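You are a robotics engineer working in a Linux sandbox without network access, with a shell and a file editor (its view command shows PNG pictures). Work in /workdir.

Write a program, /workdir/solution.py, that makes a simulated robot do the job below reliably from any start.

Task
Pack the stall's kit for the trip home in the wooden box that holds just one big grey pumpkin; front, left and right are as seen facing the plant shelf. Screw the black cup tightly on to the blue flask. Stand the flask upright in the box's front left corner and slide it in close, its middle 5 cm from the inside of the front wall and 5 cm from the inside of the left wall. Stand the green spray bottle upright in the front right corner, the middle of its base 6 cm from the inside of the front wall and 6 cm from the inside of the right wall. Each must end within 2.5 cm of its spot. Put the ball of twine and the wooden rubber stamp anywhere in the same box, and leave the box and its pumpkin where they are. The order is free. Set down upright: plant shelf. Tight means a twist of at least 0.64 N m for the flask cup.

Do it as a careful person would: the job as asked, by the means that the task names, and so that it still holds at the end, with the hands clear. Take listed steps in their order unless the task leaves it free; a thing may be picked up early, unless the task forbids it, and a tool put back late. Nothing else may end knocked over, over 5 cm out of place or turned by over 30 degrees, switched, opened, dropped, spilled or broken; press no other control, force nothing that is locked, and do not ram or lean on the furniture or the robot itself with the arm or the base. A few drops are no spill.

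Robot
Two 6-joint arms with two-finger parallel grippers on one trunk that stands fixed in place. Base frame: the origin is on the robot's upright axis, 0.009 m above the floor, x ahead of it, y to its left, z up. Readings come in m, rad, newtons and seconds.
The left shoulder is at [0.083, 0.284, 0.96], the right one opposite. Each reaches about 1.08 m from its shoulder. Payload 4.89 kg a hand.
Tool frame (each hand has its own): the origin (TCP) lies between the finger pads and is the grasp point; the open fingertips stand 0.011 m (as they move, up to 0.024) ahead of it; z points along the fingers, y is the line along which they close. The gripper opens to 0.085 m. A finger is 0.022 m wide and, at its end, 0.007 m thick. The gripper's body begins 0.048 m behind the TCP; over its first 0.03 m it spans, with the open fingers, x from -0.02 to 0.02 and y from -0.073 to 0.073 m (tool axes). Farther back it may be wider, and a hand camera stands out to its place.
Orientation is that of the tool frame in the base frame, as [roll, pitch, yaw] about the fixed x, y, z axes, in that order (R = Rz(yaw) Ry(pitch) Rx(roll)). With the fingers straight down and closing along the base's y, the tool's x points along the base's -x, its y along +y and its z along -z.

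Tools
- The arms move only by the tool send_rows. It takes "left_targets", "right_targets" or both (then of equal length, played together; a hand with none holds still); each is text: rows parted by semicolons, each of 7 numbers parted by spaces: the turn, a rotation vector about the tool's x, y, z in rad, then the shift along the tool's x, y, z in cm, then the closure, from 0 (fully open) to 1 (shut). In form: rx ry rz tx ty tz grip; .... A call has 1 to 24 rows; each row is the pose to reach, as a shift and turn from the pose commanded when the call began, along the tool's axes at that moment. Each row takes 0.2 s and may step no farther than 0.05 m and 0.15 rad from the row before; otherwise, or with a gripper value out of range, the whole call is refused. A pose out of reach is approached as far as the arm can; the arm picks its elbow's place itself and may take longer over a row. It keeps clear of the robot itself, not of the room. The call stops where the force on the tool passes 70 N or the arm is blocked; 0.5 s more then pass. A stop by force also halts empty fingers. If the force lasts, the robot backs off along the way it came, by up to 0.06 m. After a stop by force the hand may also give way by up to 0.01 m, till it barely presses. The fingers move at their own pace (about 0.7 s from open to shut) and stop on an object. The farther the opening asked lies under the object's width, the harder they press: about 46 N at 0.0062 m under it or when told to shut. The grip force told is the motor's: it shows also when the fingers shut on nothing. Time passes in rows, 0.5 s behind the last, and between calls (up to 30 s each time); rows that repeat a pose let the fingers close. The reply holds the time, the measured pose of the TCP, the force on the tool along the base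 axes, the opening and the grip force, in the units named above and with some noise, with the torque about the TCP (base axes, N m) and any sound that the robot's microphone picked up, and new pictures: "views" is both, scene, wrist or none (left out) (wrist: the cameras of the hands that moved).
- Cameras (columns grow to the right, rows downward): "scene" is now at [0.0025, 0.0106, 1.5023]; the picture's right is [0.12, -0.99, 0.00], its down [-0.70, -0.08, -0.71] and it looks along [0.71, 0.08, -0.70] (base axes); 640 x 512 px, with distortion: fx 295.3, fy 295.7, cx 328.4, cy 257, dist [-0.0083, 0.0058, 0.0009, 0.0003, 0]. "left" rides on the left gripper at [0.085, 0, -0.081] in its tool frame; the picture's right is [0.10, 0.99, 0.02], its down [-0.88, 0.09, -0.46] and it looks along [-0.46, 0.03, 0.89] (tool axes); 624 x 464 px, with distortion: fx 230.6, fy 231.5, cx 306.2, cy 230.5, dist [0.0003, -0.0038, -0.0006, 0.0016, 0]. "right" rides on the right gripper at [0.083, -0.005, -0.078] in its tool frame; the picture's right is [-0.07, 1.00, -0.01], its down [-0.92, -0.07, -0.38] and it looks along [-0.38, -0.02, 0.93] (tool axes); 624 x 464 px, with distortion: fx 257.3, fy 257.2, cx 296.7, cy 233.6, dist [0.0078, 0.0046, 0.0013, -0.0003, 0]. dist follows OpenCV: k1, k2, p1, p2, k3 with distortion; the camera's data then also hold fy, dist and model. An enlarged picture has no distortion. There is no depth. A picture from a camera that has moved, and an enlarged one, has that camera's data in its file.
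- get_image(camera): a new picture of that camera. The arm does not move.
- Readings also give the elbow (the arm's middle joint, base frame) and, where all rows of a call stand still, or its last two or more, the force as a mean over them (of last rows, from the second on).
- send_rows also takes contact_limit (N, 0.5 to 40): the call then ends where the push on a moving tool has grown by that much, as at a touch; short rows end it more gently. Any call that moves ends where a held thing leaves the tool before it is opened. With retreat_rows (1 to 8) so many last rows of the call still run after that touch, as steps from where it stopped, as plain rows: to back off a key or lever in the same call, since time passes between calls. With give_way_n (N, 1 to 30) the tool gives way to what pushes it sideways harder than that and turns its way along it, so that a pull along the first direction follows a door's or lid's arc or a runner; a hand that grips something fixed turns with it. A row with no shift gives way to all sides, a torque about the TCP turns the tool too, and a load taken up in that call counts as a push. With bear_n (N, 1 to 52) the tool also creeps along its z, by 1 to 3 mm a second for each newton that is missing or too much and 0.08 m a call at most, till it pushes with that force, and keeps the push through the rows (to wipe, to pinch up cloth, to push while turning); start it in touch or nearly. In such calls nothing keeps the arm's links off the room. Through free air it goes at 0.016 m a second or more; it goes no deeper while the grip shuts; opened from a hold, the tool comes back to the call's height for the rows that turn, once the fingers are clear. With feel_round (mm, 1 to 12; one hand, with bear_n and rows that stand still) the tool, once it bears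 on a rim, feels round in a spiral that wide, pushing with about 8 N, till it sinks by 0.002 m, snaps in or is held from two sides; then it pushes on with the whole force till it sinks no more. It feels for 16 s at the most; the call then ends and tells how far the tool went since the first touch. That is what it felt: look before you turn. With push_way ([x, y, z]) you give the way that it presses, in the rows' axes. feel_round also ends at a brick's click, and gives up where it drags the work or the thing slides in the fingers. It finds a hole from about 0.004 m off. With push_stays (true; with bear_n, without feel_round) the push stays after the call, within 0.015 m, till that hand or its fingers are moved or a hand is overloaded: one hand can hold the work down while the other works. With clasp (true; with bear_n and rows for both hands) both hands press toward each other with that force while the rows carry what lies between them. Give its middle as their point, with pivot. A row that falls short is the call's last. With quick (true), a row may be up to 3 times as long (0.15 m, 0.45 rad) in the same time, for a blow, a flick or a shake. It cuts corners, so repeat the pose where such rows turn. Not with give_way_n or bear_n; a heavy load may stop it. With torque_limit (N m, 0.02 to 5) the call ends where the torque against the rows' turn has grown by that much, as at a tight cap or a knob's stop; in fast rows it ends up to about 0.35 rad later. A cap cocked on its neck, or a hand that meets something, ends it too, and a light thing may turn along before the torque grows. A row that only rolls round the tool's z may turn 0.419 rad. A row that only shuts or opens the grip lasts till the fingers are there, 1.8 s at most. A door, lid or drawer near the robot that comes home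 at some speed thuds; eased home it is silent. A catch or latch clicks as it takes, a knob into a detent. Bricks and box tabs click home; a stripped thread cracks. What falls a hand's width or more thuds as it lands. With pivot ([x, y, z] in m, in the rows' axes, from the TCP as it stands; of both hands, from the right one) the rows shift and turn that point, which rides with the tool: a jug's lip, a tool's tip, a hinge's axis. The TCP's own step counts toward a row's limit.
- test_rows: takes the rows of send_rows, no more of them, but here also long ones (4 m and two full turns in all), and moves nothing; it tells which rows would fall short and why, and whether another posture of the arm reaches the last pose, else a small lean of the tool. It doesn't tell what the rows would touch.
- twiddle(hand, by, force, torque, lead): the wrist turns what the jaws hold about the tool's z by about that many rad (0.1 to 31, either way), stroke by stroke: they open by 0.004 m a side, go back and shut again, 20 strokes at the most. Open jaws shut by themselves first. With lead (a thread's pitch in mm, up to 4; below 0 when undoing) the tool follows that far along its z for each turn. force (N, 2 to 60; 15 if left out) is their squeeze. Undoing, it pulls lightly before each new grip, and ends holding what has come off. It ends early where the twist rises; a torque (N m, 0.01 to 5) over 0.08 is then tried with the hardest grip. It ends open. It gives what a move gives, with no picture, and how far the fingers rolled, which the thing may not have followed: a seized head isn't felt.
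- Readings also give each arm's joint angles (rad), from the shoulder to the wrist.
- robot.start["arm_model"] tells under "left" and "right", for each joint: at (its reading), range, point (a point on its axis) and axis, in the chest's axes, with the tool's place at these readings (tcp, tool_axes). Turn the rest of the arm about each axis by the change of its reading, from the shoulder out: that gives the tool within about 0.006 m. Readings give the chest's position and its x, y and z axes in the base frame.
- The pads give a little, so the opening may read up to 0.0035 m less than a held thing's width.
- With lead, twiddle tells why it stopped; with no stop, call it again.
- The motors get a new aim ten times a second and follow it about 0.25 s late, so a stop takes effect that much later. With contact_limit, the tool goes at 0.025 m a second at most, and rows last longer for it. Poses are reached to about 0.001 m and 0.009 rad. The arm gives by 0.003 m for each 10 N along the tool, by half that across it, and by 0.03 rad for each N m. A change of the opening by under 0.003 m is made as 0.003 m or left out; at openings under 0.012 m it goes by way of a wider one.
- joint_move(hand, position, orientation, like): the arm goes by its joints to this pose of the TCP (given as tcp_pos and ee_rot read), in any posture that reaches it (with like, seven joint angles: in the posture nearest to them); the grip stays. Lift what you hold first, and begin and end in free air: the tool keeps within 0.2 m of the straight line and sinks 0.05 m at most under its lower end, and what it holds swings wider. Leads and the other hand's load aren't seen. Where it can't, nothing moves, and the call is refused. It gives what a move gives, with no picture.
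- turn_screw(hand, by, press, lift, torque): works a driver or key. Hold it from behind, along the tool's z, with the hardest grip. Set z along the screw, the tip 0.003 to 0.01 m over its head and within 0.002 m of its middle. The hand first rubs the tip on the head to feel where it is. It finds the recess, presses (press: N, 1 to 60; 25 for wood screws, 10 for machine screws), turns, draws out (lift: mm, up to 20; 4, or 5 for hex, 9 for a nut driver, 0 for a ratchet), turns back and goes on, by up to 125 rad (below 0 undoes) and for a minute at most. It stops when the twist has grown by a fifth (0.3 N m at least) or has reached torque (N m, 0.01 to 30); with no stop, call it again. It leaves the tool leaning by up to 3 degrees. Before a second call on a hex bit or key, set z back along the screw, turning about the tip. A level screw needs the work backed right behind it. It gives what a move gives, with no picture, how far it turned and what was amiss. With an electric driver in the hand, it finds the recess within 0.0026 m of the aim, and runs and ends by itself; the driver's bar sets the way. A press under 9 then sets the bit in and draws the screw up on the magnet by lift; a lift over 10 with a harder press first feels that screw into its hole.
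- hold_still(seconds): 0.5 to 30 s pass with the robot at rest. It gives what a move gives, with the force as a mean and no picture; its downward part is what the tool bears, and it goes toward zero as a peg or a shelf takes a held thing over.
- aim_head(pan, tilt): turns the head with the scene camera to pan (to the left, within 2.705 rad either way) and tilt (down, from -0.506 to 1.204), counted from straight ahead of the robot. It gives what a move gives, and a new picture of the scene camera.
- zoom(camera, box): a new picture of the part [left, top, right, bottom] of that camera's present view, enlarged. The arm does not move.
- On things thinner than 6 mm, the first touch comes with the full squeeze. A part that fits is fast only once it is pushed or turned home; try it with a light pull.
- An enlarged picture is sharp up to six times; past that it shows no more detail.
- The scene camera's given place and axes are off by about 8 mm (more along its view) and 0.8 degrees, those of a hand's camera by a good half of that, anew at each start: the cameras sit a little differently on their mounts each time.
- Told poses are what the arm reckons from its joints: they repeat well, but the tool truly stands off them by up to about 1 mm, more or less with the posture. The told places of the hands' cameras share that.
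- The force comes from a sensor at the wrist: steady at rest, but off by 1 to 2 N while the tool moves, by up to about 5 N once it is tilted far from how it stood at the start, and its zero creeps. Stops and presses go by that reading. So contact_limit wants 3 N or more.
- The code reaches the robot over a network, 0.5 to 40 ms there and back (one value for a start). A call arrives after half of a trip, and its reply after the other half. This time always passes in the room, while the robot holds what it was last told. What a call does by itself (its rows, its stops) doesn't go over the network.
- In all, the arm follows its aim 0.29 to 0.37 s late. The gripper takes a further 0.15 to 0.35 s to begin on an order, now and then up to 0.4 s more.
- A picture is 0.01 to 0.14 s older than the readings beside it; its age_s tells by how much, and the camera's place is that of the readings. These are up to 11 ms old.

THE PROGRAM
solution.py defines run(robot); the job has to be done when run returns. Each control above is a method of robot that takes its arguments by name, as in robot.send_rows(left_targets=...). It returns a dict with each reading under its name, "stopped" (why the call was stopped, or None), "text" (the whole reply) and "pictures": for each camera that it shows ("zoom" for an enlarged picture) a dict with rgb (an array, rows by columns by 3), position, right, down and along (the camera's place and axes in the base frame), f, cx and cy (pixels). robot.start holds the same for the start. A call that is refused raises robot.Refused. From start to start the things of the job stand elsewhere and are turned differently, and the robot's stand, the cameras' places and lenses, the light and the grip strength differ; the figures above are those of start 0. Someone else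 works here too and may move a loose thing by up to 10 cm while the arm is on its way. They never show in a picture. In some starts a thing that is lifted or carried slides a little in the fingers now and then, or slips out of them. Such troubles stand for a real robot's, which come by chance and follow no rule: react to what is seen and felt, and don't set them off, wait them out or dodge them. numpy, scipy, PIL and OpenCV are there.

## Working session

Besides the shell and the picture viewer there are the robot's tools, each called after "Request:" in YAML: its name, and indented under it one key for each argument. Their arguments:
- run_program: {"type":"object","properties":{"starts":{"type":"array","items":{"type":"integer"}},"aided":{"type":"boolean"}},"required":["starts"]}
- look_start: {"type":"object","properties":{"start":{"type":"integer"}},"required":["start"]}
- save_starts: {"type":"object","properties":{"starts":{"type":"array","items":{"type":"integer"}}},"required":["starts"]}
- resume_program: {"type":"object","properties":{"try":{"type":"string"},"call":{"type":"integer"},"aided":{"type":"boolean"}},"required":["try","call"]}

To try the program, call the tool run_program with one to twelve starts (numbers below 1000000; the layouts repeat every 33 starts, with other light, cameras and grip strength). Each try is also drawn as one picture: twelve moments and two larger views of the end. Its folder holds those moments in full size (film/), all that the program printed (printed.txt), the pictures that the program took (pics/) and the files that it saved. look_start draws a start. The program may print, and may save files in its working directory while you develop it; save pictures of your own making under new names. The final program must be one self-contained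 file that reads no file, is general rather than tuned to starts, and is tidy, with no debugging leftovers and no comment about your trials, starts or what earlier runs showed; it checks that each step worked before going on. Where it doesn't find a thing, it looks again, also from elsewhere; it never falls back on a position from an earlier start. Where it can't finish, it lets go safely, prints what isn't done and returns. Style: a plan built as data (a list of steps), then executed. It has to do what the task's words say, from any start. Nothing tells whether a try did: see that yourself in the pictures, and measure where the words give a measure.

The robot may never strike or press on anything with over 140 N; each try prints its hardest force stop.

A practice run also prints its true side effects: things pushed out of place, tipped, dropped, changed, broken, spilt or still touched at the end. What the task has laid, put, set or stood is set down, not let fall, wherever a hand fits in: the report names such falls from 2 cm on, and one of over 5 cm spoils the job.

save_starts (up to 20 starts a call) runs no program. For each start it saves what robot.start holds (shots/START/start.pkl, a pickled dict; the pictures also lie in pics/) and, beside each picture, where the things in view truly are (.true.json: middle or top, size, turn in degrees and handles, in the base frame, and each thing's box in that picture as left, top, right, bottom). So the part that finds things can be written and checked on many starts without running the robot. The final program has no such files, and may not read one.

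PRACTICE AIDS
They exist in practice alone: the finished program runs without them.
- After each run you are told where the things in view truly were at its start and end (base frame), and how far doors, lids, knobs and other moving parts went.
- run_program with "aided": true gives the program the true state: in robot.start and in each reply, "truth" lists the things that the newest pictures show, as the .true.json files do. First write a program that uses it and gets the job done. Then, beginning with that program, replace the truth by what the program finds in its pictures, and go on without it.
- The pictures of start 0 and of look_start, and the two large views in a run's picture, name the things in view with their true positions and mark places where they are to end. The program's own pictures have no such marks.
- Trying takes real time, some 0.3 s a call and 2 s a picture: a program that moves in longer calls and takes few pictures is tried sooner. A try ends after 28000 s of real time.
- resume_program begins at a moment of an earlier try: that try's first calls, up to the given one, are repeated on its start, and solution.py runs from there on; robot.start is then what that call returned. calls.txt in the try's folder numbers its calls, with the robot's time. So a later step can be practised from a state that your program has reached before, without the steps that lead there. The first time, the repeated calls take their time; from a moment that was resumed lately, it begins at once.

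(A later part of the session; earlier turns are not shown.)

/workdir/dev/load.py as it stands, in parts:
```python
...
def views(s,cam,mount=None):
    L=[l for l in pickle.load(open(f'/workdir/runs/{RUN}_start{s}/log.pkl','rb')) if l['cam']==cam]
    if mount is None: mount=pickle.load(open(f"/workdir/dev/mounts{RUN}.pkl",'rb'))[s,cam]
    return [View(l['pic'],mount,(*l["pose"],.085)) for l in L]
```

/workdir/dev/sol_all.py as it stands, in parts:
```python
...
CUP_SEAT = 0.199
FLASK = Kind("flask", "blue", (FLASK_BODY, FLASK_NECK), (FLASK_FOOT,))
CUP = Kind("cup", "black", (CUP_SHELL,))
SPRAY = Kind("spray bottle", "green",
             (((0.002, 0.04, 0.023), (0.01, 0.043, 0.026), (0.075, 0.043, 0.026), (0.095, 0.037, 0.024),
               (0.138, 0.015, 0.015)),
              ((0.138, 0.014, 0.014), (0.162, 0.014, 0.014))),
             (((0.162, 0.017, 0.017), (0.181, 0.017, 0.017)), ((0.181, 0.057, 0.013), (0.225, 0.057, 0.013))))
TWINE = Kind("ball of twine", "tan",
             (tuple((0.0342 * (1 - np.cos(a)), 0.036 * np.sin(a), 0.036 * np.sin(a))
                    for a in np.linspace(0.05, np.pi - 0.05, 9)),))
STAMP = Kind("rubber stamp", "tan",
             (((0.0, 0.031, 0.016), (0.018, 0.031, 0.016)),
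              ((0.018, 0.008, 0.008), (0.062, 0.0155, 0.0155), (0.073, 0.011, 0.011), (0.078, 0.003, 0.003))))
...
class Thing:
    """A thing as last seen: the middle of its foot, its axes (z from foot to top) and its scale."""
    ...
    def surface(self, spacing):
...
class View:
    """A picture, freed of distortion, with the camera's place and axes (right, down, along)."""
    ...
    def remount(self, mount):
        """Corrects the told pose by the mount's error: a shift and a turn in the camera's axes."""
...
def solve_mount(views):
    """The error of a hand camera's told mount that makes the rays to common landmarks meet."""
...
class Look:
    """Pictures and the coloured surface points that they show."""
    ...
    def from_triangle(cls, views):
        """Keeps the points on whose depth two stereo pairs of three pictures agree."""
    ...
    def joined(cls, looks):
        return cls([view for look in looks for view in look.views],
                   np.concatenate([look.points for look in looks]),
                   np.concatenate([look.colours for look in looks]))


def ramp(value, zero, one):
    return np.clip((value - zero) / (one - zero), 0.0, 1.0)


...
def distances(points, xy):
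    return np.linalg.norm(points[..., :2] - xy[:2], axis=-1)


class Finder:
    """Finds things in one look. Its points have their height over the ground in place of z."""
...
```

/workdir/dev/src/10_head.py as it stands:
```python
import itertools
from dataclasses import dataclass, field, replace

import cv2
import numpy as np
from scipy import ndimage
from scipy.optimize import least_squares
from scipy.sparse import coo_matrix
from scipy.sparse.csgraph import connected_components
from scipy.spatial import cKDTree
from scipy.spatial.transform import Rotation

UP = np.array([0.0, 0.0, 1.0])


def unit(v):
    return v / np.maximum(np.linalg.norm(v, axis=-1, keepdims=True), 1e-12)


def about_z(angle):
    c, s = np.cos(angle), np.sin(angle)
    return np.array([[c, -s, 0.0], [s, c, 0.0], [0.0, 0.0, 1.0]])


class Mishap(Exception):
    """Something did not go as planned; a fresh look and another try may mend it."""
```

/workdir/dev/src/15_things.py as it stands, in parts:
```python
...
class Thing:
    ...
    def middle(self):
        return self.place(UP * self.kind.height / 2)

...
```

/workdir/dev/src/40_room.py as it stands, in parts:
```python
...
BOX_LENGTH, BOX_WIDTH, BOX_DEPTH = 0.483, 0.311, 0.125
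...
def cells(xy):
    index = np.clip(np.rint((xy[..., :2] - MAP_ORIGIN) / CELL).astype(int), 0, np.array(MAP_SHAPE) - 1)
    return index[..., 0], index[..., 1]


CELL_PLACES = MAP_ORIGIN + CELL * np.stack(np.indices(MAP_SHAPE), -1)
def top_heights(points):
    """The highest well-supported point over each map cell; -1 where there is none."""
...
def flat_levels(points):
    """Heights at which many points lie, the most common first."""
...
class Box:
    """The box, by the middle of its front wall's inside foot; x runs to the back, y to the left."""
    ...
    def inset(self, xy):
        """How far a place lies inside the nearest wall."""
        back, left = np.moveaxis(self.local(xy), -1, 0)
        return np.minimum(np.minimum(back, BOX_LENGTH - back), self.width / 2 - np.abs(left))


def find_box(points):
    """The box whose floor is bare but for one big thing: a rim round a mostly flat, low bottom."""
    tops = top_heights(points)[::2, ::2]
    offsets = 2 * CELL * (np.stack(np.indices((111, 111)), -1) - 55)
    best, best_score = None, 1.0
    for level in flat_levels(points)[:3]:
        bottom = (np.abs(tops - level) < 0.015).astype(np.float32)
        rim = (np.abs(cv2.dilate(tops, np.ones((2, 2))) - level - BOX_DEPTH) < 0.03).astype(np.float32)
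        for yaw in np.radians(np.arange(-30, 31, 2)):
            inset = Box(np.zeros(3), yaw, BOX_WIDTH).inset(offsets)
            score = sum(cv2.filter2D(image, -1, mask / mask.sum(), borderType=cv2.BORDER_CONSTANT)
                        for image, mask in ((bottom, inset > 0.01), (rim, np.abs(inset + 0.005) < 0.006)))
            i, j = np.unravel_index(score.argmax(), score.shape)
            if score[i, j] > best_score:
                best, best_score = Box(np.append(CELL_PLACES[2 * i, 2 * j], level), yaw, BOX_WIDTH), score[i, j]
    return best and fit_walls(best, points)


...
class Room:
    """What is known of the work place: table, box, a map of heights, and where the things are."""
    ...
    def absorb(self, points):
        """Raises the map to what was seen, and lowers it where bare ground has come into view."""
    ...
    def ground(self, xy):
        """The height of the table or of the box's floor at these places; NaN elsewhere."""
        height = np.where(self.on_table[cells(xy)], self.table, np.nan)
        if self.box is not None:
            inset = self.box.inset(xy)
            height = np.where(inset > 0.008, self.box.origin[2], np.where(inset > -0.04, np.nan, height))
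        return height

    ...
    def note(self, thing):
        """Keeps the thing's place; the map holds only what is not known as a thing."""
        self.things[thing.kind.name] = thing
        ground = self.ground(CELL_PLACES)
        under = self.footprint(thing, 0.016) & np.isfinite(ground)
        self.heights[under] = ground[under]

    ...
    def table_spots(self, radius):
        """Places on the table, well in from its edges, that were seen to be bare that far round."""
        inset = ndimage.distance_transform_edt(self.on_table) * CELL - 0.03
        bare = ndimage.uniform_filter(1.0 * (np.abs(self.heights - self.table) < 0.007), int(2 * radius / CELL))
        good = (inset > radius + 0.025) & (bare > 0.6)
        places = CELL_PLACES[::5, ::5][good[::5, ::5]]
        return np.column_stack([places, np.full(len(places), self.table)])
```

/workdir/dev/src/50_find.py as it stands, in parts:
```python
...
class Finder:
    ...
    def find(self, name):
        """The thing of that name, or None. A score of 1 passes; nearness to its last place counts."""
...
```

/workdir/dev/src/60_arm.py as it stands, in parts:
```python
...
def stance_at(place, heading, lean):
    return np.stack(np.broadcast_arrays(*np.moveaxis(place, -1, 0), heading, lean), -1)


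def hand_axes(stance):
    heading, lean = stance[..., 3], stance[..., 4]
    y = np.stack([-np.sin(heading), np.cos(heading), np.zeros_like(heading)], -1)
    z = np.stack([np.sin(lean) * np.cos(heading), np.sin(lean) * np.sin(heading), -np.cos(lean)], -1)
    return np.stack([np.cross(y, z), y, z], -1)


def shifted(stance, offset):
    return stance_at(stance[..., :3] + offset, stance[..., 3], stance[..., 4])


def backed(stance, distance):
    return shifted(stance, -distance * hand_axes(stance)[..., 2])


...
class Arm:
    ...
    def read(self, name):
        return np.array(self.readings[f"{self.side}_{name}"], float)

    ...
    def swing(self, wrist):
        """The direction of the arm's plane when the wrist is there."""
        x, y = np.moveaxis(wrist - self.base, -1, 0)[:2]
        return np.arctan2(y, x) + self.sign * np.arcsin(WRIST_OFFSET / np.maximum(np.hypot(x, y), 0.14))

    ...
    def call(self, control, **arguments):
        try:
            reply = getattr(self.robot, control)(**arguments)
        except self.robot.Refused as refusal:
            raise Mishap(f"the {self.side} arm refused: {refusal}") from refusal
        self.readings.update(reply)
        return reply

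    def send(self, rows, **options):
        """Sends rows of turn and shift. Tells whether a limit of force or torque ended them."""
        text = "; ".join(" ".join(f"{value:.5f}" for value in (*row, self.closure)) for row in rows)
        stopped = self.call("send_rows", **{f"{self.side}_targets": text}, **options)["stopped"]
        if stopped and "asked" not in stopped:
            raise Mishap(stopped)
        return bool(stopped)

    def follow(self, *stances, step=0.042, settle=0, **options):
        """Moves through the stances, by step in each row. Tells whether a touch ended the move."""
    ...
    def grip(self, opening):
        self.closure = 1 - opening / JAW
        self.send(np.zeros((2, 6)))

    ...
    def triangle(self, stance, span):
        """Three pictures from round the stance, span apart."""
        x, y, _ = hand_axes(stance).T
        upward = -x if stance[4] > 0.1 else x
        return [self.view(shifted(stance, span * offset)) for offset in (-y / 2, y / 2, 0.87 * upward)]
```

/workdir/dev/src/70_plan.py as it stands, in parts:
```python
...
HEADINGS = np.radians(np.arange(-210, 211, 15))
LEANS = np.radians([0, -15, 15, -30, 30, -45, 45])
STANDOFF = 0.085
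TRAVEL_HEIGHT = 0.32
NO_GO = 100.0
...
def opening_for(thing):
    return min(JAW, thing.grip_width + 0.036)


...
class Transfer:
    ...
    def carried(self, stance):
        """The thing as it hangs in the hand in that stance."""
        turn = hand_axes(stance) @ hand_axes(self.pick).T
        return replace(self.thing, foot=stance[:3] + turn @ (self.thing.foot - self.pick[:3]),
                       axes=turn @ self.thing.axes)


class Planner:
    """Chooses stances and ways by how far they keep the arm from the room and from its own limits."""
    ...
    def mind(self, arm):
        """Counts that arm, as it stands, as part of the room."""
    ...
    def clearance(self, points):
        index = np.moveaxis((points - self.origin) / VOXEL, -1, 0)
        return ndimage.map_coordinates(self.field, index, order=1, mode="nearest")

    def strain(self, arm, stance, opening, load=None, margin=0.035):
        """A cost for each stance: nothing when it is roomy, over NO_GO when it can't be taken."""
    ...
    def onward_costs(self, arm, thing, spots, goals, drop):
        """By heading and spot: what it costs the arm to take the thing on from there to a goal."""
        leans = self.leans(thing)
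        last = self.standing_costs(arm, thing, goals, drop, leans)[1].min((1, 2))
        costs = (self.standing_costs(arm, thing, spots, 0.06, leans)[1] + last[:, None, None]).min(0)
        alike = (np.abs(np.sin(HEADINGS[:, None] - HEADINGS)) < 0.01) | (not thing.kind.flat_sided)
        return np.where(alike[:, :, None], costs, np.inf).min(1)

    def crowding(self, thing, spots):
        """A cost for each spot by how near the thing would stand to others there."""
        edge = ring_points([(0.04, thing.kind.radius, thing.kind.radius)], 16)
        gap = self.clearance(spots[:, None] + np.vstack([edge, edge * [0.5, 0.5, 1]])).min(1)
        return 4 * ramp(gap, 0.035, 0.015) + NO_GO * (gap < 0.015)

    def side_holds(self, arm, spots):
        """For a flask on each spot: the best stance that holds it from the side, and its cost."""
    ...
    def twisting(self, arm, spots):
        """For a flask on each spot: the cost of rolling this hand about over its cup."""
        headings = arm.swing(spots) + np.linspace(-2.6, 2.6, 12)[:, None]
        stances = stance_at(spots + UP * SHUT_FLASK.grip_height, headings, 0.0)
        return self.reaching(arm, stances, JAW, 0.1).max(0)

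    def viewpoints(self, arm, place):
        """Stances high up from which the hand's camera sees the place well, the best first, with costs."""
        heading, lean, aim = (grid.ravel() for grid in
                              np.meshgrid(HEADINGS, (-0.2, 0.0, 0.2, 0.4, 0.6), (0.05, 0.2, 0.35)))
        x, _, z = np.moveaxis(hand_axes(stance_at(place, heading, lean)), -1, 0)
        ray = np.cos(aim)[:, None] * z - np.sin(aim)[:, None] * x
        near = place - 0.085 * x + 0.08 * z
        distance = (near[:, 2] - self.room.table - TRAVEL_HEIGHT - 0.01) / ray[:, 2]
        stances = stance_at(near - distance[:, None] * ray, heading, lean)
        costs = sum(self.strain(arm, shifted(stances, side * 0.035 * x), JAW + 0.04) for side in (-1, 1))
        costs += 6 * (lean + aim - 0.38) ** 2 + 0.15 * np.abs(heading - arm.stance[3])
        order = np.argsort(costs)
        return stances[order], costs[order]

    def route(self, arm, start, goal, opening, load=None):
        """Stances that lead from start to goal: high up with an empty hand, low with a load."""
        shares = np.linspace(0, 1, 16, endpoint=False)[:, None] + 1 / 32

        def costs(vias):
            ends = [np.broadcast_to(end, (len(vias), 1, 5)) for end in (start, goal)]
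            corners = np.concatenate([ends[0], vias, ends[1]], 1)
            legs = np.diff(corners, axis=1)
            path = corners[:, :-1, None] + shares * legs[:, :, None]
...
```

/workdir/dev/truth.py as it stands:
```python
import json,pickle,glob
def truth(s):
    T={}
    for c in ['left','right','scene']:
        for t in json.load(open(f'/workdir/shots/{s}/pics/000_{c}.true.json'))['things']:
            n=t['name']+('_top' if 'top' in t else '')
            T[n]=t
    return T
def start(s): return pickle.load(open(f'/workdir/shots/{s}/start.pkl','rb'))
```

```bash
cd /workdir/dev/src && python - <<'EOF'
s=open('40_room.py').read()
s=s.replace('''        tops = top_heights(points)
        bare = np.abs(tops - self.ground(CELL_PLACES)) < 0.012
        self.heights = np.where(bare, tops, np.maximum(self.heights, tops))
        level''','''        tops = top_heights(points[points[:, 2] < self.table + 0.38])
        bare = np.abs(tops - self.ground(CELL_PLACES)) < 0.012
        self.heights = np.where(bare, tops, np.maximum(self.heights, tops))
        for thing in self.things.values():
            self.note(thing)
        level''')
open('40_room.py','w').write(s)
s=open('70_plan.py').read()
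s=s.replace('''    def viewpoints(self, arm, place):
        """Stances high up from which the hand's camera sees the place well, the first, with costs."""''','')
a=s.index('    def viewpoints'); b=s.index('    def route')
s=s[:a]+'''    def viewpoint(self, arm, place, tried):
        """A stance high up, unlike those tried, from which the hand's camera sees the place; and its cost."""
        heading, lean, aim = (grid.ravel() for grid in
                              np.meshgrid(HEADINGS, (-0.2, 0.0, 0.2, 0.4, 0.6), (0.05, 0.2, 0.35)))
        x, _, z = np.moveaxis(hand_axes(stance_at(place, heading, lean)), -1, 0)
        ray = np.cos(aim)[:, None] * z - np.sin(aim)[:, None] * x
        near = place - 0.085 * x + 0.08 * z
        distance = (near[:, 2] - self.room.table - TRAVEL_HEIGHT - 0.01) / ray[:, 2]
        stances = stance_at(near - distance[:, None] * ray, heading, lean)
        costs = sum(self.strain(arm, shifted(stances, side * 0.035 * x), JAW + 0.04) for side in (-1, 1))
        costs += 6 * (lean + aim - 0.38) ** 2 + 0.15 * np.abs(heading - arm.stance[3]) + lean ** 2
        sight = place - np.linspace(0.07, 0.3, 12)[:, None, None] * ray
        costs += 2 * ramp(self.clearance(sight).min(0), 0.04, 0.0)
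        for stance in tried:
            costs += 4 * ramp(np.abs(heading - stance[3]), 1.5, 0.0)
        return stances[costs.argmin()], costs.min()

'''+s[b:]
open('70_plan.py','w').write(s)
EOF
cat > 80_skills.py <<'EOF'


# ---------------------------------------------------------------- skills

SWEEPS = {"left": ((0.64, 0.15, 1.12, 0.0, 0.0), (0.68, 0.22, 1.12, 1.4, 0.0), (0.62, 0.35, 1.12, 0.0, -0.35),
                   (0.68, 0.48, 1.12, -1.4, 0.0), (0.64, 0.55, 1.12, 0.0, 0.0), (0.6, 0.35, 1.14, 0.0, 0.3)),
          "right": ((0.55, 0.03, 1.12, 1.2, -0.2), (0.77, -0.2, 1.08, 1.4, 0.0), (0.8, -0.2, 1.1, 0.0, 0.3),
                    (0.77, -0.3, 1.08, -1.4, 0.0), (0.72, -0.25, 1.12, 0.0, 0.0))}
WIDE_SPAN, CLOSE_SPAN = 0.045, 0.026
LIFT = 0.05
BOX_DROP = BOX_DEPTH + 0.04


class Packer:
    """The robot's skills: looking, carrying and screwing."""

    def __init__(self, robot):
        readings = dict(robot.start)
        self.arms = self.left, self.right = [Arm(robot, side, readings) for side in ("left", "right")]
        self.room = None
        self.carrying = None
        self.ways_out = {}

    def other(self, arm):
        return self.right if arm is self.left else self.left

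    def sweep(self, arm):
        """Looks over the work on this arm's side from high up, and learns the camera's errors from it."""
        self.other(arm).follow(self.other(arm).rest)
        triangles = []
        for station in map(np.array, SWEEPS[arm.side]):
            arm.follow(station)
            triangles.append(arm.triangle(station, WIDE_SPAN))
        mount = solve_mount([views[0] for views in triangles])
        if mount is not None:
            arm.mount = mount
        for view in itertools.chain(*triangles):
            view.remount(arm.mount)
        look = Look.joined([Look.from_triangle(views) for views in triangles])
        paving = look.colours[np.abs(look.points[:, 2]) < 0.1]
        if len(paving) > 1000:
            arm.white = np.median(paving, axis=0) / np.median(paving, axis=0).mean()
        trace("sweep", arm.side, arm.mount, arm.white)
        return look

    def survey(self):
        box = find_box(self.sweep(self.right).points)
        look = self.sweep(self.left)
        if box is None:
            raise Mishap("the box was not seen")
        self.room = Room(look.points)
        self.room.box = box
        finder = Finder(self.room, look, self.left.white)
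        for kind in (FLASK, SPRAY, CUP, TWINE, STAMP):
            thing = finder.find(kind.name)
            if thing is not None:
                self.room.note(thing)
        trace("room", self.room)

    def travel(self, arm, stance):
        planner = Planner(self.room).mind(self.other(arm))
        arm.follow(*planner.route(arm, arm.stance, stance, arm.opening))

    def resting(self, arm):
        return np.linalg.norm(arm.stance - arm.rest) < 0.05

    def send_to_rest(self, arm):
        if not self.resting(arm):
            self.travel(arm, arm.rest)

    def look_at(self, place, name, tried):
        """Looks at the place from high up with whichever hand does so best, and renews the map there."""
        planner = Planner(self.room, without=name)
        options = {arm: planner.viewpoint(arm, place, tried) for arm in self.arms}
        arm = min(options, key=lambda arm: options[arm][1] + (not self.resting(self.other(arm))))
        stance, cost = options[arm]
        trace("look", name, arm.side, stance, cost)
        if cost >= NO_GO:
            return None
        tried.append(stance)
        self.send_to_rest(self.other(arm))
        self.travel(arm, stance)
        look = Look.from_triangle(arm.triangle(stance, WIDE_SPAN))
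        thing = Finder(self.room, look, arm.white).find(name)
        if thing is not None:
            self.room.note(thing)
        self.room.absorb(look.points[distances(look.points, place) < 0.25])
        trace("found", thing)
        return thing

    def locate(self, kind):
        """Finds the thing anew: where it was, from several sides, and else all over table and box."""
        places = self.room.search_places()
        if kind.name in self.room.things:
            last = self.room.things[kind.name].middle
            places.sort(key=lambda place: distances(place, last))
            tried = []
            for _ in range(3):
                if thing := self.look_at(last, kind.name, tried):
                    return thing
        for place in places:
            if thing := self.look_at(place, kind.name, []):
                return thing
        raise Stuck(f"the {kind.name} was not found")

    def reach_for(self, arm, thing, stance, standoff=STANDOFF):
        """Looks at the thing from close by and puts the open fingers round it. Gives both as they now are."""
        name = thing.kind.name
        arm.grip(opening_for(thing))
        self.travel(arm, backed(stance, standoff))
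        look = Look.from_triangle(arm.triangle(backed(stance, standoff), CLOSE_SPAN))
        seen = Finder(self.room, look, arm.white).find(name)
        trace("close", seen)
        if seen is None:
            raise Mishap(f"the {name} is not where it was")
        self.room.note(seen)
        turn = (seen.yaw - thing.yaw + np.pi / 2) % np.pi - np.pi / 2 if thing.kind.flat_sided else 0.0
        if distances(seen.grip_point, thing.grip_point) > 0.015 or abs(turn) > 0.3:
            raise Mishap(f"the {name} has moved")
        stance = stance + [*(seen.place(UP * thing.kind.grip_height) - thing.grip_point), turn, 0.0]
        self.ways_out[arm] = backed(stance, standoff)
        arm.follow(self.ways_out[arm], settle=1)
        if arm.follow(stance, step=0.005, contact_limit=6):
            raise Mishap(f"the {arm.side} hand met something on its way to the {name}")
        return replace(seen, kind=thing.kind), stance

    def check_hold(self, arm, thing):
        trace("hold", arm.side, arm.opening, arm.read("grip_force"), arm.read("force"))
        if abs(arm.opening - thing.grip_width) > 0.012:
            raise Mishap(f"the {thing.kind.name} is not in the {arm.side} hand")

    def withdraw(self, arm, opening=JAW):
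        """Opens the fingers and draws them back from what they were round."""
        if arm in self.ways_out:
            way_out = self.ways_out.pop(arm)
            arm.grip(opening)
            arm.follow(way_out, step=0.015)

    def touch_down(self, arm, stance):
        """Lowers what the hand holds till it rests, which should be about at this stance."""
        touched = (arm.follow(shifted(stance, 0.025 * UP), step=0.008, contact_limit=6)
                   or arm.follow(shifted(stance, -0.02 * UP), step=0.002, contact_limit=4))
        trace("down", touched, arm.stance - stance, arm.read("force"))
        if not touched or arm.stance[2] > stance[2] + 0.022:
            raise Mishap("what was carried did not come to rest where it should")

    def carry(self, transfer, slide_to=None):
        """Carries out a transfer; once down, the thing may be slid on to another spot."""
        arm = transfer.arm
        trace("transfer", transfer)
        self.send_to_rest(self.other(arm))
        thing, pick = self.reach_for(arm, transfer.thing, transfer.pick)
        transfer = replace(transfer, thing=thing, pick=pick)
        start, goal = shifted(pick, LIFT * UP), shifted(transfer.put, transfer.drop * UP)
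        load = (thing.surface(0.025) - pick[:3]) @ hand_axes(pick)
        planner = Planner(self.room, without=thing.kind.name).mind(self.other(arm))
        way = planner.route(arm, start, goal, thing.grip_width, load)
        arm.grip(0.0)
        self.check_hold(arm, thing)
        self.carrying = transfer
        arm.follow(start, step=0.012)
        self.check_hold(arm, thing)
        arm.follow(*way, step=0.03)
        self.check_hold(arm, thing)
        self.touch_down(arm, transfer.put)
        if slide_to is not None:
            offset = (slide_to - transfer.carried(arm.stance).foot) * [1, 1, 0]
            arm.follow(shifted(arm.stance, offset), step=0.003, contact_limit=6)
        self.check_hold(arm, thing)
        self.let_go()

    def let_go(self):
        """Releases what was carried, and notes where it is to be looked for."""
        transfer, self.carrying = self.carrying, None
        arm = transfer.arm
        self.room.note(transfer.carried(arm.stance))
        self.ways_out[arm] = backed(arm.stance, STANDOFF)
        self.withdraw(arm, opening_for(transfer.thing))

    def tighten(self, flask, hold, torque):
        """The right hand holds the flask while the left screws its cup down to that torque."""
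        left, right = self.arms
        flask, _ = self.reach_for(right, flask, hold, standoff=0.12)
        right.grip(0.0)
        self.check_hold(right, flask)
        self.reach_for(left, flask, stance_at(flask.grip_point, left.swing(flask.foot), 0.0))
        trace("mark", "twiddle")
        reply = left.call("twiddle", hand=left.side, by=20, force=15, torque=0.08, lead=3)
        trace("twiddle", reply["text"], right.read("ft_torque"))
        left.grip(0.0)
        self.check_hold(left, flask)
        for _ in range(6):
            tight = left.send([[0, 0, 0.012 * row, 0, 0, 0] for row in range(1, 25)], torque_limit=torque)
            trace("twist", left.readings["text"], right.read("ft_torque"))
            if tight:
                break
        self.ways_out[left] = backed(left.stance, STANDOFF)
        self.withdraw(left)
        self.withdraw(right)
        return tight

    def recover(self):
        """After a mishap: puts back what is still in a hand, and draws both hands clear."""
        if self.carrying is not None:
            self.let_go()
        for arm in self.arms:
            self.withdraw(arm)
EOF
cat > 90_steps.py <<'EOF'


# ---------------------------------------------------------------- the steps

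def relay(packer, planner, thing, goals, extra=None):
    """The left hand brings the thing to a spot on the table from which the right one can box it."""
    spots = packer.room.table_spots(thing.kind.radius)
    spots = spots[(planner.crowding(thing, spots) < NO_GO)]
    spots = spots[np.argsort(distances(spots, packer.right.base))[:90]]
    costs = (planner.onward_costs(packer.right, thing, spots, goals, BOX_DROP)
             + planner.crowding(thing, spots) + 2 * distances(spots, thing.foot))
    return planner.transfer(packer.left, thing, spots, LIFT, costs + (extra(spots) if extra else 0.0))


def into_box(packer, thing, goals, extra=0.0, slide_to=None):
    """Makes the next move that brings the thing to one of the goals in the box."""
    planner = Planner(packer.room, without=thing.kind.name)
    direct = min((planner.transfer(arm, thing, goals, BOX_DROP, extra) for arm in packer.arms),
                 key=lambda transfer: transfer.cost)
    staged = relay(packer, planner, thing, goals)
    trace("costs", direct.cost, staged.cost)
    if direct.cost < min(NO_GO, staged.cost + 2):
        packer.carry(direct, slide_to)
    elif staged.cost < NO_GO:
        packer.carry(staged)
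    else:
        make_room(packer, thing)


def make_room(packer, thing):
    """Moves a tall neighbour of the thing out of the hand's way."""
    for other in list(packer.room.things.values()):
        if other.kind.height > 0.2 and 0 < distances(other.foot, thing.foot) < 0.2:
            planner = Planner(packer.room, without=other.kind.name)
            transfer = relay(packer, planner, other, packer.room.box.spot(0.06, -0.1)[None],
                             lambda spots: 20 * ramp(distances(spots, thing.foot), 0.22, 0.1))
            if transfer.cost < NO_GO:
                return packer.carry(transfer)
    raise Stuck(f"no hand can get at the {thing.kind.name}")


@dataclass(frozen=True)
class ScrewOn:
    what: str
    torque: float

    def advance(self, packer):
        room = packer.room
        flask = packer.locate(FLASK)
        if flask.kind is SHUT_FLASK:
            room.things.pop(CUP.name, None)
        planner = Planner(room, without=FLASK.name)

        def bench_costs(spots):
            return planner.side_holds(packer.right, spots)[1] + planner.twisting(packer.left, spots)

        here = bench_costs(flask.foot[None])[0]
        trace("bench", here)
        if here > 8:
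            transfer = relay(packer, planner, flask, room.box.spot(0.07, 0.085)[None], bench_costs)
            if transfer.cost < NO_GO:
                packer.carry(transfer)
            else:
                make_room(packer, flask)
            return False
        if flask.kind is SHUT_FLASK:
            return packer.tighten(flask, planner.side_holds(packer.right, flask.foot[None])[0][0], self.torque)
        cup = packer.locate(CUP)
        transfer = Planner(room, without=CUP.name).transfer(
            packer.left, cup, flask.place(UP * CUP_SEAT)[None] + 0.085 * UP, 0.0, leans=LEANS[:1])
        if transfer.cost < NO_GO:
            packer.carry(replace(transfer, put=shifted(transfer.put, -0.085 * UP), drop=0.085))
            room.things.pop(CUP.name)
            room.note(replace(flask, kind=SHUT_FLASK))
        else:
            make_room(packer, cup)
        return False


@dataclass(frozen=True)
class StandInCorner:
    what: str
    kind: Kind
    side: int
    gap: float
    slide: float = 0.0

    def spot(self, box, gap):
        return box.spot(gap, self.side * (box.width / 2 - gap))

    def advance(self, packer):
        box, thing = packer.room.box, packer.locate(self.kind)
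        if thing.upright and distances(thing.foot, self.spot(box, self.gap)) < 0.014:
            return True
        into_box(packer, thing, self.spot(box, self.gap + self.slide)[None],
                 slide_to=self.spot(box, self.gap) if self.slide else None)
        return False


@dataclass(frozen=True)
class PutInBox:
    what: str
    kind: Kind

    def advance(self, packer):
        box, thing = packer.room.box, packer.locate(self.kind)
        if box.inset(thing.middle) > 0:
            return True
        goals = np.array([box.spot(back, left) for back in np.arange(0.15, 0.26, 0.02)
                          for left in np.arange(-0.09, 0.091, 0.03)])
        into_box(packer, thing, goals, Planner(packer.room, without=self.kind.name).crowding(thing, goals))
        return False


LEFT, RIGHT = 1, -1
PLAN = [
    ScrewOn("screw the cup tightly on to the flask", torque=0.95),
    StandInCorner("stand the flask in the front left corner", SHUT_FLASK, LEFT, gap=0.05, slide=0.02),
    PutInBox("put the ball of twine in the box", TWINE),
    PutInBox("put the rubber stamp in the box", STAMP),
    StandInCorner("stand the spray bottle in the front right corner", SPRAY, RIGHT, gap=0.06),
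]


def carry_out(step, packer):
    """Looks and acts in turn till the step is seen to be done. Gives the reason if it can't be."""
    reason = "it took too many tries"
    for _ in range(8):
        try:
            if step.advance(packer):
                return None
        except Stuck as stuck:
            return str(stuck)
        except Mishap as mishap:
            reason = str(mishap)
            trace("mishap", reason)
            packer.recover()
    return reason


def run(robot):
    packer = Packer(robot)
    packer.survey()
    for step in PLAN:
        trace("step", step.what)
        if reason := carry_out(step, packer):
            print(f"Not done: {step.what} ({reason}).")
    for arm in packer.arms:
        packer.send_to_rest(arm)
EOF
cat >> 10_head.py <<'EOF'


class Stuck(Mishap):
    """A step can't go on as things stand."""
EOF
cat >> 40_room.py <<'EOF'

    def search_places(self):
        """Places to look at so as to see the whole box and the table."""
        grid = CELL_PLACES[25::44, ::44][self.on_table[25::44, ::44]]
        return [self.box.spot(0.1, 0.0), self.box.spot(0.3, 0.0), *(np.append(xy, self.table) for xy in grid)]
EOF
python - <<'EOF'
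s=open('80_skills.py').read()
s=s.replace('''        box = find_box(self.sweep(self.right).points)
        look = self.sweep(self.left)
''','''        box_look, look = self.sweep(self.right), self.sweep(self.left)
        box = find_box(box_look.points)
''').replace('''        self.room.box = box
''','''        self.room.box = box
        self.room.absorb(box_look.points[~self.room.on_table[cells(box_look.points)]])
''')
open('80_skills.py','w').write(s)
EOF
cd .. && cat > wrap.py <<'EOF'


# ================================================================ DEV WRAPPER (not part of the final program)
import pickle as _pk, time as _tm, traceback as _tb
np.set_printoptions(precision=3, suppress=True, linewidth=200)
_NM = {'flask': 'vacuum flask', 'cup': 'flask cup', 'spray bottle': 'plant mister', 'ball of twine': 'twine ball', 'rubber stamp': 'rubber stamp'}
class _D: T = {}; n = 0; log = []; f = None; robot = None; time = 0; aided = False; last = {}; packer = None
def _truth(d):
    for t in d.get('truth') or []:
        _D.aided = True
        k = t['name'] + ('_top' if 'top' in t else '')
        if k in _NM.values() and k in _D.T and np.linalg.norm(np.subtract(t['centre'], _D.T[k]['centre'])) > .004:
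            _w(f"   TRUE {k} {_D.T[k]['centre']} -> {t['centre']} tilt {t['tilt']} yaw {t['yaw']}")
        _D.T[k] = t
def _w(s):
    if _D.f: _D.f.write(s + '\n'); _D.f.flush()
def _fmt(a):
    if isinstance(a, Thing):
        s = f"<{a.kind.name}{'+cup' if a.kind is SHUT_FLASK else ''}{'' if a.upright else ' LYING'} {a.foot} s{a.scale:.2f}"
        t = _D.T.get(_NM[a.kind.name])
        if t:
            c = np.array(t['centre'][:2]); y = np.radians(t['yaw'])
            if a.kind is SPRAY and a.upright: c = c + .0075 * np.array([np.cos(y), np.sin(y)]); s += f" dyaw {(np.degrees(a.yaw - y) + 90) % 180 - 90:.0f}"
            s += f" err {np.round(1e3 * (a.middle[:2] - c), 1)}"
        return s + '>'
    if isinstance(a, Transfer): return f"{a.arm.side} {a.thing.kind.name} pick {a.pick} put {a.put} cost {a.cost:.1f}"
    if isinstance(a, Room):
        s = f"table {a.table:.4f} box {a.box.origin} {np.degrees(a.box.yaw):.1f} {a.box.width:.3f} {list(a.things)}"
        bt = _D.T.get('left wooden box_top')
        if bt:
            y = np.radians(bt['yaw'] + 90); s += f" boxerr {np.round(1e3 * (a.box.origin - bt['top'] - about_z(y) @ [-.24, 0, 0]), 1)} {np.degrees(a.box.yaw - y):.1f}"
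        return s
    if isinstance(a, (float, np.floating)): return f"{a:.3f}"
    if isinstance(a, str) and '\n' in a: return ' | '.join(l for l in a.split('\n') if not l.startswith(('chest', 'head', 'time', 'right_')) and 'joint' not in l and 'elbow' not in l)
    return str(a)
def trace(*a):
    if a[0] == 'candidate' and a[2] < .6: return
    _w(f"{'    ' if a[0] == 'candidate' else f'[{_D.n} {_D.time:.0f}s] '}" + ' '.join(_fmt(x) for x in a))
    if a[0] in ('step', 'mark', 'look', 'transfer') and _D.packer and not getattr(_D.robot, 'replay', False):
        p = _D.packer
        st = dict(table=p.room.table, heights=p.room.heights.astype(np.float16), on_table=p.room.on_table, box=vars(p.room.box),
                  things=[([k for k, v in globals().items() if v is t.kind][0], t.foot, t.axes, t.scale) for t in p.room.things.values()],
                  arms=[(x.mount, x.white, x.closure) for x in p.arms])
        _pk.dump(st, open(f'state{_D.n:03d}.pkl', 'wb'))
    if a[0] in ('twiddle', 'twist', 'down') and _D.aided:
        _D.proxy.get_image(camera='scene')
        _w('   ' + ' '.join(f"{k}: {_D.T[k]['centre']} yaw {_D.T[k]['yaw']} tilt {_D.T[k]['tilt']};" for k in (('flask cup', 'vacuum flask') if a[0] != 'down' else [_NM[_D.packer.carrying.thing.kind.name]])))
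class _Proxy:
    def __init__(s, r): s._r = r; s.start = r.start; s.Refused = r.Refused
    def __getattr__(s, k):
        def f(**kw):
            d = getattr(s._r, k)(**kw); _D.n += 1; _D.time = d.get('time', _D.time); _truth(d)
            _D.log.append((k, kw, _strip(d)))
            x = [l for l in d['text'].split('\n') if 'heard' in l or 'reach' in l or 'short' in l]
            if x or (d.get('stopped') and 'asked' not in d['stopped']): _w(f"   !! [{_D.n}] {d.get('stopped')} {x}")
            return d
        return f
def _strip(d): return {**d, 'pictures': {c: {k: v for k, v in p.items() if k != 'rgb'} for c, p in (d.get('pictures') or {}).items()}}
_init = Packer.__init__
def _init2(self, robot): _init(self, robot); _D.packer = self
Packer.__init__ = _init2
def _restore(p, st):
    r = p.room = Room.__new__(Room); r.table = st['table']; r.heights = st['heights'].astype(np.float32); r.on_table = st['on_table']; r.box = Box(**st['box'])
    r.things = {globals()[k].name: Thing(globals()[k], *v) for k, *v in st['things']}
    for x, v in zip(p.arms, st['arms']): x.mount, x.white, x.closure = v
_run = run
def run(robot):
    _D.f = open('dbg.txt', 'w'); _D.robot = robot; _truth(robot.start); _D.log.append(('start', {}, _strip(robot.start))); t0 = _tm.process_time()
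    _D.proxy = _Proxy(robot)
    try: globals().get('_experiment', _run)(_D.proxy)
    except Exception: _w(_tb.format_exc()); print('CRASH')
    finally:
        _w(f'END calls {_D.n} time {_D.time:.0f} cpu {_tm.process_time() - t0:.0f}')
        if not getattr(robot, 'replay', False): _pk.dump(_D.log, open('log.pkl', 'wb'))
EOF
cat > build.sh <<'EOF'
#!/bin/bash
# build.sh dev [extra.py] | final
cd /workdir/dev
if [ "$1" = final ]; then cat src/*.py | grep -v '^ *trace(' > ../solution.py
else cat src/*.py wrap.py $2 > ../solution.py; fi
cat src/*.py wrap.py > sol_all.py
python -c "import ast;ast.parse(open('/workdir/solution.py').read())" && wc -l ../solution.py
EOF
chmod +x build.sh; ./build.sh dev
cat > fake.py <<'EOF'
# kinematic dry run: real survey data for the map, truth for the things; checks the planner only
import sys,pickle,time,os
sys.path.insert(0,'/workdir/dev')
from truth import *
import sol_all
from sol_all import *
from sol_all import _D,_NM
class Fake:
    replay=True
    class Refused(Exception): pass
    def __init__(s,st): s.start=st; s.d={k:v for k,v in st.items() if k!='pictures'}
    def send_rows(s,**kw):
        for h in('left','right'):
            if h+'_targets' in kw:
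                rows=np.array([[float(v) for v in r.split()] for r in kw[h+'_targets'].split(';')]); assert len(rows)<=24
                a=np.vstack([np.zeros(7),rows]); assert np.linalg.norm(np.diff(a[:,3:6],axis=0),axis=1).max()<=5
                r=Rotation.from_rotvec(a[:,:3]); assert (r[:-1].inv()*r[1:]).magnitude().max()<=.15
                R=Rotation.from_euler('xyz',s.d[h+'_ee_rot']); s.d[h+'_tcp_pos']=s.d[h+'_tcp_pos']+R.apply(rows[-1,3:6])/100; s.d[h+'_ee_rot']=(R*r[-1]).as_euler('xyz')
                s.d[h+'_gripper_width']=.085*(1-rows[-1,6]); s.d['time']+=.2*len(rows)+.5
        return {**s.d,'stopped':'asked' if 'torque_limit' in kw else None,'text':''}
    def twiddle(s,**kw): return {**s.d,'stopped':'asked','text':''}
def survey(p,s):
    fn=f'/workdir/dev/cache{s}.pkl'
    if not os.path.exists(fn):
        M=pickle.load(open('/workdir/dev/mounts005.pkl','rb')); P={}
        for c in('left','right'):
            V=[View(l['pic'],M[s,c],*l['pose'],.085) for l in pickle.load(open(f'/workdir/runs/005_start{s}/log.pkl','rb')) if l['cam']==c]
            for v in V: v.facing=-UP
            P[c]=Look.joined([Look.from_triangle(V[k:k+3]) for k in range(0,len(V),3)]).points
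        pickle.dump(P,open(fn,'wb'))
    P=pickle.load(open(fn,'rb')); T=truth(s); z=T['flask cup']['foot_top_z'][0]
    P['left'][:,2]+=z-flat_levels(P['left'])[0]
    r=p.room=Room(P['left']); b=find_box(P['right']); P['right'][:,2]+=z-.031-b.origin[2]; r.box=find_box(P['right']); r.absorb(P['right'][~r.on_table[cells(P['right'])]])
    for k in (FLASK,SPRAY,CUP,TWINE,STAMP):
        t=T[_NM[k.name]]; y=np.radians(t['yaw']); c=np.array([*t['centre'][:2],z])+(.0075*about_z(y)[:,0] if k is SPRAY else 0)
        r.note(Thing(k,c,about_z(y),t['size'][0]/.072 if k is TWINE else 1))
    p.right.follow(p.right.rest)
if __name__=='__main__':
    Arm.triangle=lambda s,st,span:None; Look.from_triangle=classmethod(lambda c,v:Look([],np.zeros((0,3),np.float32),np.zeros((0,3))))
    Finder.find=lambda s,n:s.room.things.get(n)
    Packer.check_hold=lambda *a:None; Packer.touch_down=lambda s,arm,st:arm.follow(st)
    for s in map(int,sys.argv[1:]):
        Packer.survey=lambda p:survey(p,s); os.makedirs(f'/tmp/fake{s}',exist_ok=True); os.chdir(f'/tmp/fake{s}'); _D.n=0
        sol_all.run(Fake(start(s))); print('==',s); os.system("grep -vE 'found|close|twi[sd]|mark|look' dbg.txt | cut -c1-170")
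EOF
python fake.py 0
```

```text
1489 ../solution.py
Traceback (most recent call last):
  File "/workdir/dev/sol_all.py", line 1485, in run
    try: globals().get('_experiment', _run)(_D.proxy)
         ~~~~~~~~~~~~~~~~~~~~~~~~~~~~~~~~~~^^^^^^^^^^
  File "/workdir/dev/sol_all.py", line 1409, in run
    packer.survey()
    ~~~~~~~~~~~~~^^
  File "/workdir/dev/fake.py", line 43, in <lambda>
    Packer.survey=lambda p:survey(p,s); os.makedirs(f'/tmp/fake{s}',exist_ok=True); os.chdir(f'/tmp/fake{s}'); _D.n=0
                           ~~~~~~^^^^^
  File "/workdir/dev/fake.py", line 32, in survey
    P['left'][:,2]+=z-flat_levels(P['left'])[0]
                      ~~~~~~~~~~~~~~~~~~~~~~^^^
IndexError: list index out of range

END calls 0 time 0 cpu 0
CRASH
== 0
```

```bash
cd /workdir/dev && wc -l src/*; python -c "
import pickle
P=pickle.load(open('cache0.pkl','rb')); print({k:v.shape for k,v in P.items()})"; grep -n "def unit\|def turned\|def ramp\|def backed\|def shifted\|def cells" sol_all.py; sed -n 14,50p src/20_view.py
```

```text
   30 src/10_head.py
  112 src/15_things.py
  131 src/20_view.py
   72 src/30_stereo.py
  173 src/40_room.py
  207 src/50_find.py
  150 src/60_arm.py
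  183 src/70_plan.py
  208 src/80_skills.py
  149 src/90_steps.py
 1415 total
{'left': (0, 3), 'right': (0, 3)}
16:def unit(v):
45:def turned(colour, *profile):
329:def ramp(value, zero, one):
357:def cells(xy):
747:def shifted(stance, offset):
751:def backed(stance, distance):

class View:
    """A picture, freed of distortion, with the camera's place and axes (right, down, along)."""

    def __init__(self, picture, mount, tcp, tool_axes, opening):
        self.K = np.array([[picture["f"], 0.0, picture["cx"]],
                           [0.0, picture.get("fy", picture["f"]), picture["cy"]],
                           [0.0, 0.0, 1.0]])
        self.rgb = np.ascontiguousarray(picture["rgb"], dtype=np.uint8)
        if picture.get("dist") is not None:
            maps = cv2.initUndistortRectifyMap(self.K, np.array(picture["dist"], float), None,
                                               self.K, self.rgb.shape[1::-1], cv2.CV_32FC1)
            self.rgb = cv2.remap(self.rgb, *maps, cv2.INTER_CUBIC, borderMode=cv2.BORDER_REPLICATE)
        axes = np.column_stack([picture["right"], picture["down"], picture["along"]])
        self.told = np.array(picture["position"], float), Rotation.from_matrix(axes).as_matrix()
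        self.facing = tool_axes[:, 2]
        self.blocks = [tcp + corners @ tool_axes.T for corners in gripper_blocks(opening)]
        self.remount(mount)

    def remount(self, mount):
        """Corrects the told pose by the mount's error: a shift and a turn in the camera's axes."""
        position, axes = self.told
        self.position = position + axes @ mount[:3]
        self.axes = axes @ Rotation.from_rotvec(mount[3:]).as_matrix()
        self.clear = np.full(self.rgb.shape[:2], 255, np.uint8)
        for corners in self.blocks:
            self.hide(corners)

    def hide(self, points):
        """Takes what lies behind the hull of these points as unseen."""
        pixels = np.clip(self.project(points)[0], -5000, 5000)
        cv2.fillConvexPoly(self.clear, cv2.convexHull(pixels.astype(np.int32)), 0)

    def project(self, points):
        local = (points - self.position) @ self.axes
        depth = np.maximum(local[..., 2], 1e-3)
        return local[..., :2] / depth[..., None] * self.K[[0, 1], [0, 1]] + self.K[:2, 2], depth
```

```bash
cd /workdir/dev && rm cache0.pkl && sed -i 's/^class Fake:/FT=Look.from_triangle\nclass Fake:/; s/Look.joined(\[Look.from_triangle(/Look.joined([FT(/' fake.py && time python fake.py 0
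```

```text
[1 3s] step screw the cup tightly on to the flask
[2 5s] bench 0.796
[3 7s] transfer left cup pick [ 0.528  0.32   0.785 -1.309  0.   ] put [ 0.539  0.199  0.984 -1.309  0.   ] cost 0.6
[14 28s] bench 0.796
[31 62s] step stand the flask in the front left corner
[33 68s] costs 0.005 0.466
[33 68s] transfer right flask pick [0.539 0.199 0.985 0.785 0.   ] put [ 0.738 -0.109  0.954  0.785  0.   ] cost 0.0
[46 96s] step put the ball of twine in the box
[47 98s] costs 2.302 2.353
[47 98s] transfer right ball of twine pick [ 0.672  0.238  0.786 -0.262  0.262] put [ 0.839 -0.285  0.755 -1.047  0.262] cost 2.3
[59 122s] step put the rubber stamp in the box
[61 129s] costs 4.412 0.660
[61 129s] transfer left rubber stamp pick [0.726 0.338 0.808 0.    0.   ] put [0.525 0.175 0.808 0.    0.   ] cost 0.7
[72 149s] costs 1.826 0.067
[72 149s] transfer right rubber stamp pick [0.525 0.175 0.808 0.524 0.   ] put [ 0.878 -0.165  0.777  0.524  0.   ] cost 1.8
[85 178s] step stand the spray bottle in the front right corner
[87 185s] costs 124.080 2.237
[87 185s] transfer left spray bottle pick [0.695 0.535 0.961 1.571 0.   ] put [0.625 0.25  0.961 1.571 0.   ] cost 2.2
[98 203s] costs 0.360 1.556
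[98 203s] transfer right spray bottle pick [0.625 0.25  0.961 1.571 0.262] put [ 0.729 -0.294  0.93   1.571  0.262] cost 0.4
END calls 111 time 235 cpu 25
== 0
real	0m20.635s
user	0m23.509s
sys	0m1.554s
```

Request:
run_program:
  starts: [0]
  aided: true

```text
start 0: the program ran to its end; ended at 767 s after 316 calls; force stops 0; side effects: none; picture: runs/008_start0/film.png
truly, at the start (base frame, m): flask cup middle [0.528, 0.32, 0.784], turned -90.0 degrees; vacuum flask middle [0.539, 0.199, 0.877], turned -154.0 degrees; left wooden box top [0.906, -0.194, 0.72], turned -90.0 degrees; plant mister middle [0.695, 0.542, 0.863], turned -90.0 degrees; twine ball middle [0.672, 0.238, 0.787], turned 45.0 degrees; left wooden box middle [0.908, -0.193, 0.778], turned -90.0 degrees; rubber stamp middle [0.726, 0.338, 0.79], turned -11.0 degrees; plant mister trigger middle [0.695, 0.572, 0.931], turned to -0.0 degrees (shut 0.0, open 20.0)
truly, at the end (base frame, m): flask cup middle [0.719, -0.09, 0.952], turned -92.0 degrees; vacuum flask middle [0.719, -0.09, 0.846], turned -156.0 degrees; left wooden box top [0.906, -0.194, 0.72], turned -90.0 degrees; plant mister middle [0.73, -0.281, 0.832], turned -90.0 degrees; twine ball middle [0.819, -0.224, 0.756], turned 36.0 degrees; left wooden box middle [0.908, -0.193, 0.778], turned -90.0 degrees; rubber stamp middle [0.887, -0.134, 0.759], turned -7.0 degrees
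truly, parts that move: plant mister trigger turns from 0 (shut) to 20 (open) degrees: -0 at the start, -0 to -0 on the way, -0 at the end; shop scale tare button slides from 0 (shut) to 2 (open) mm: -0 at the start, -0 to -0 on the way, -0 at the end
```

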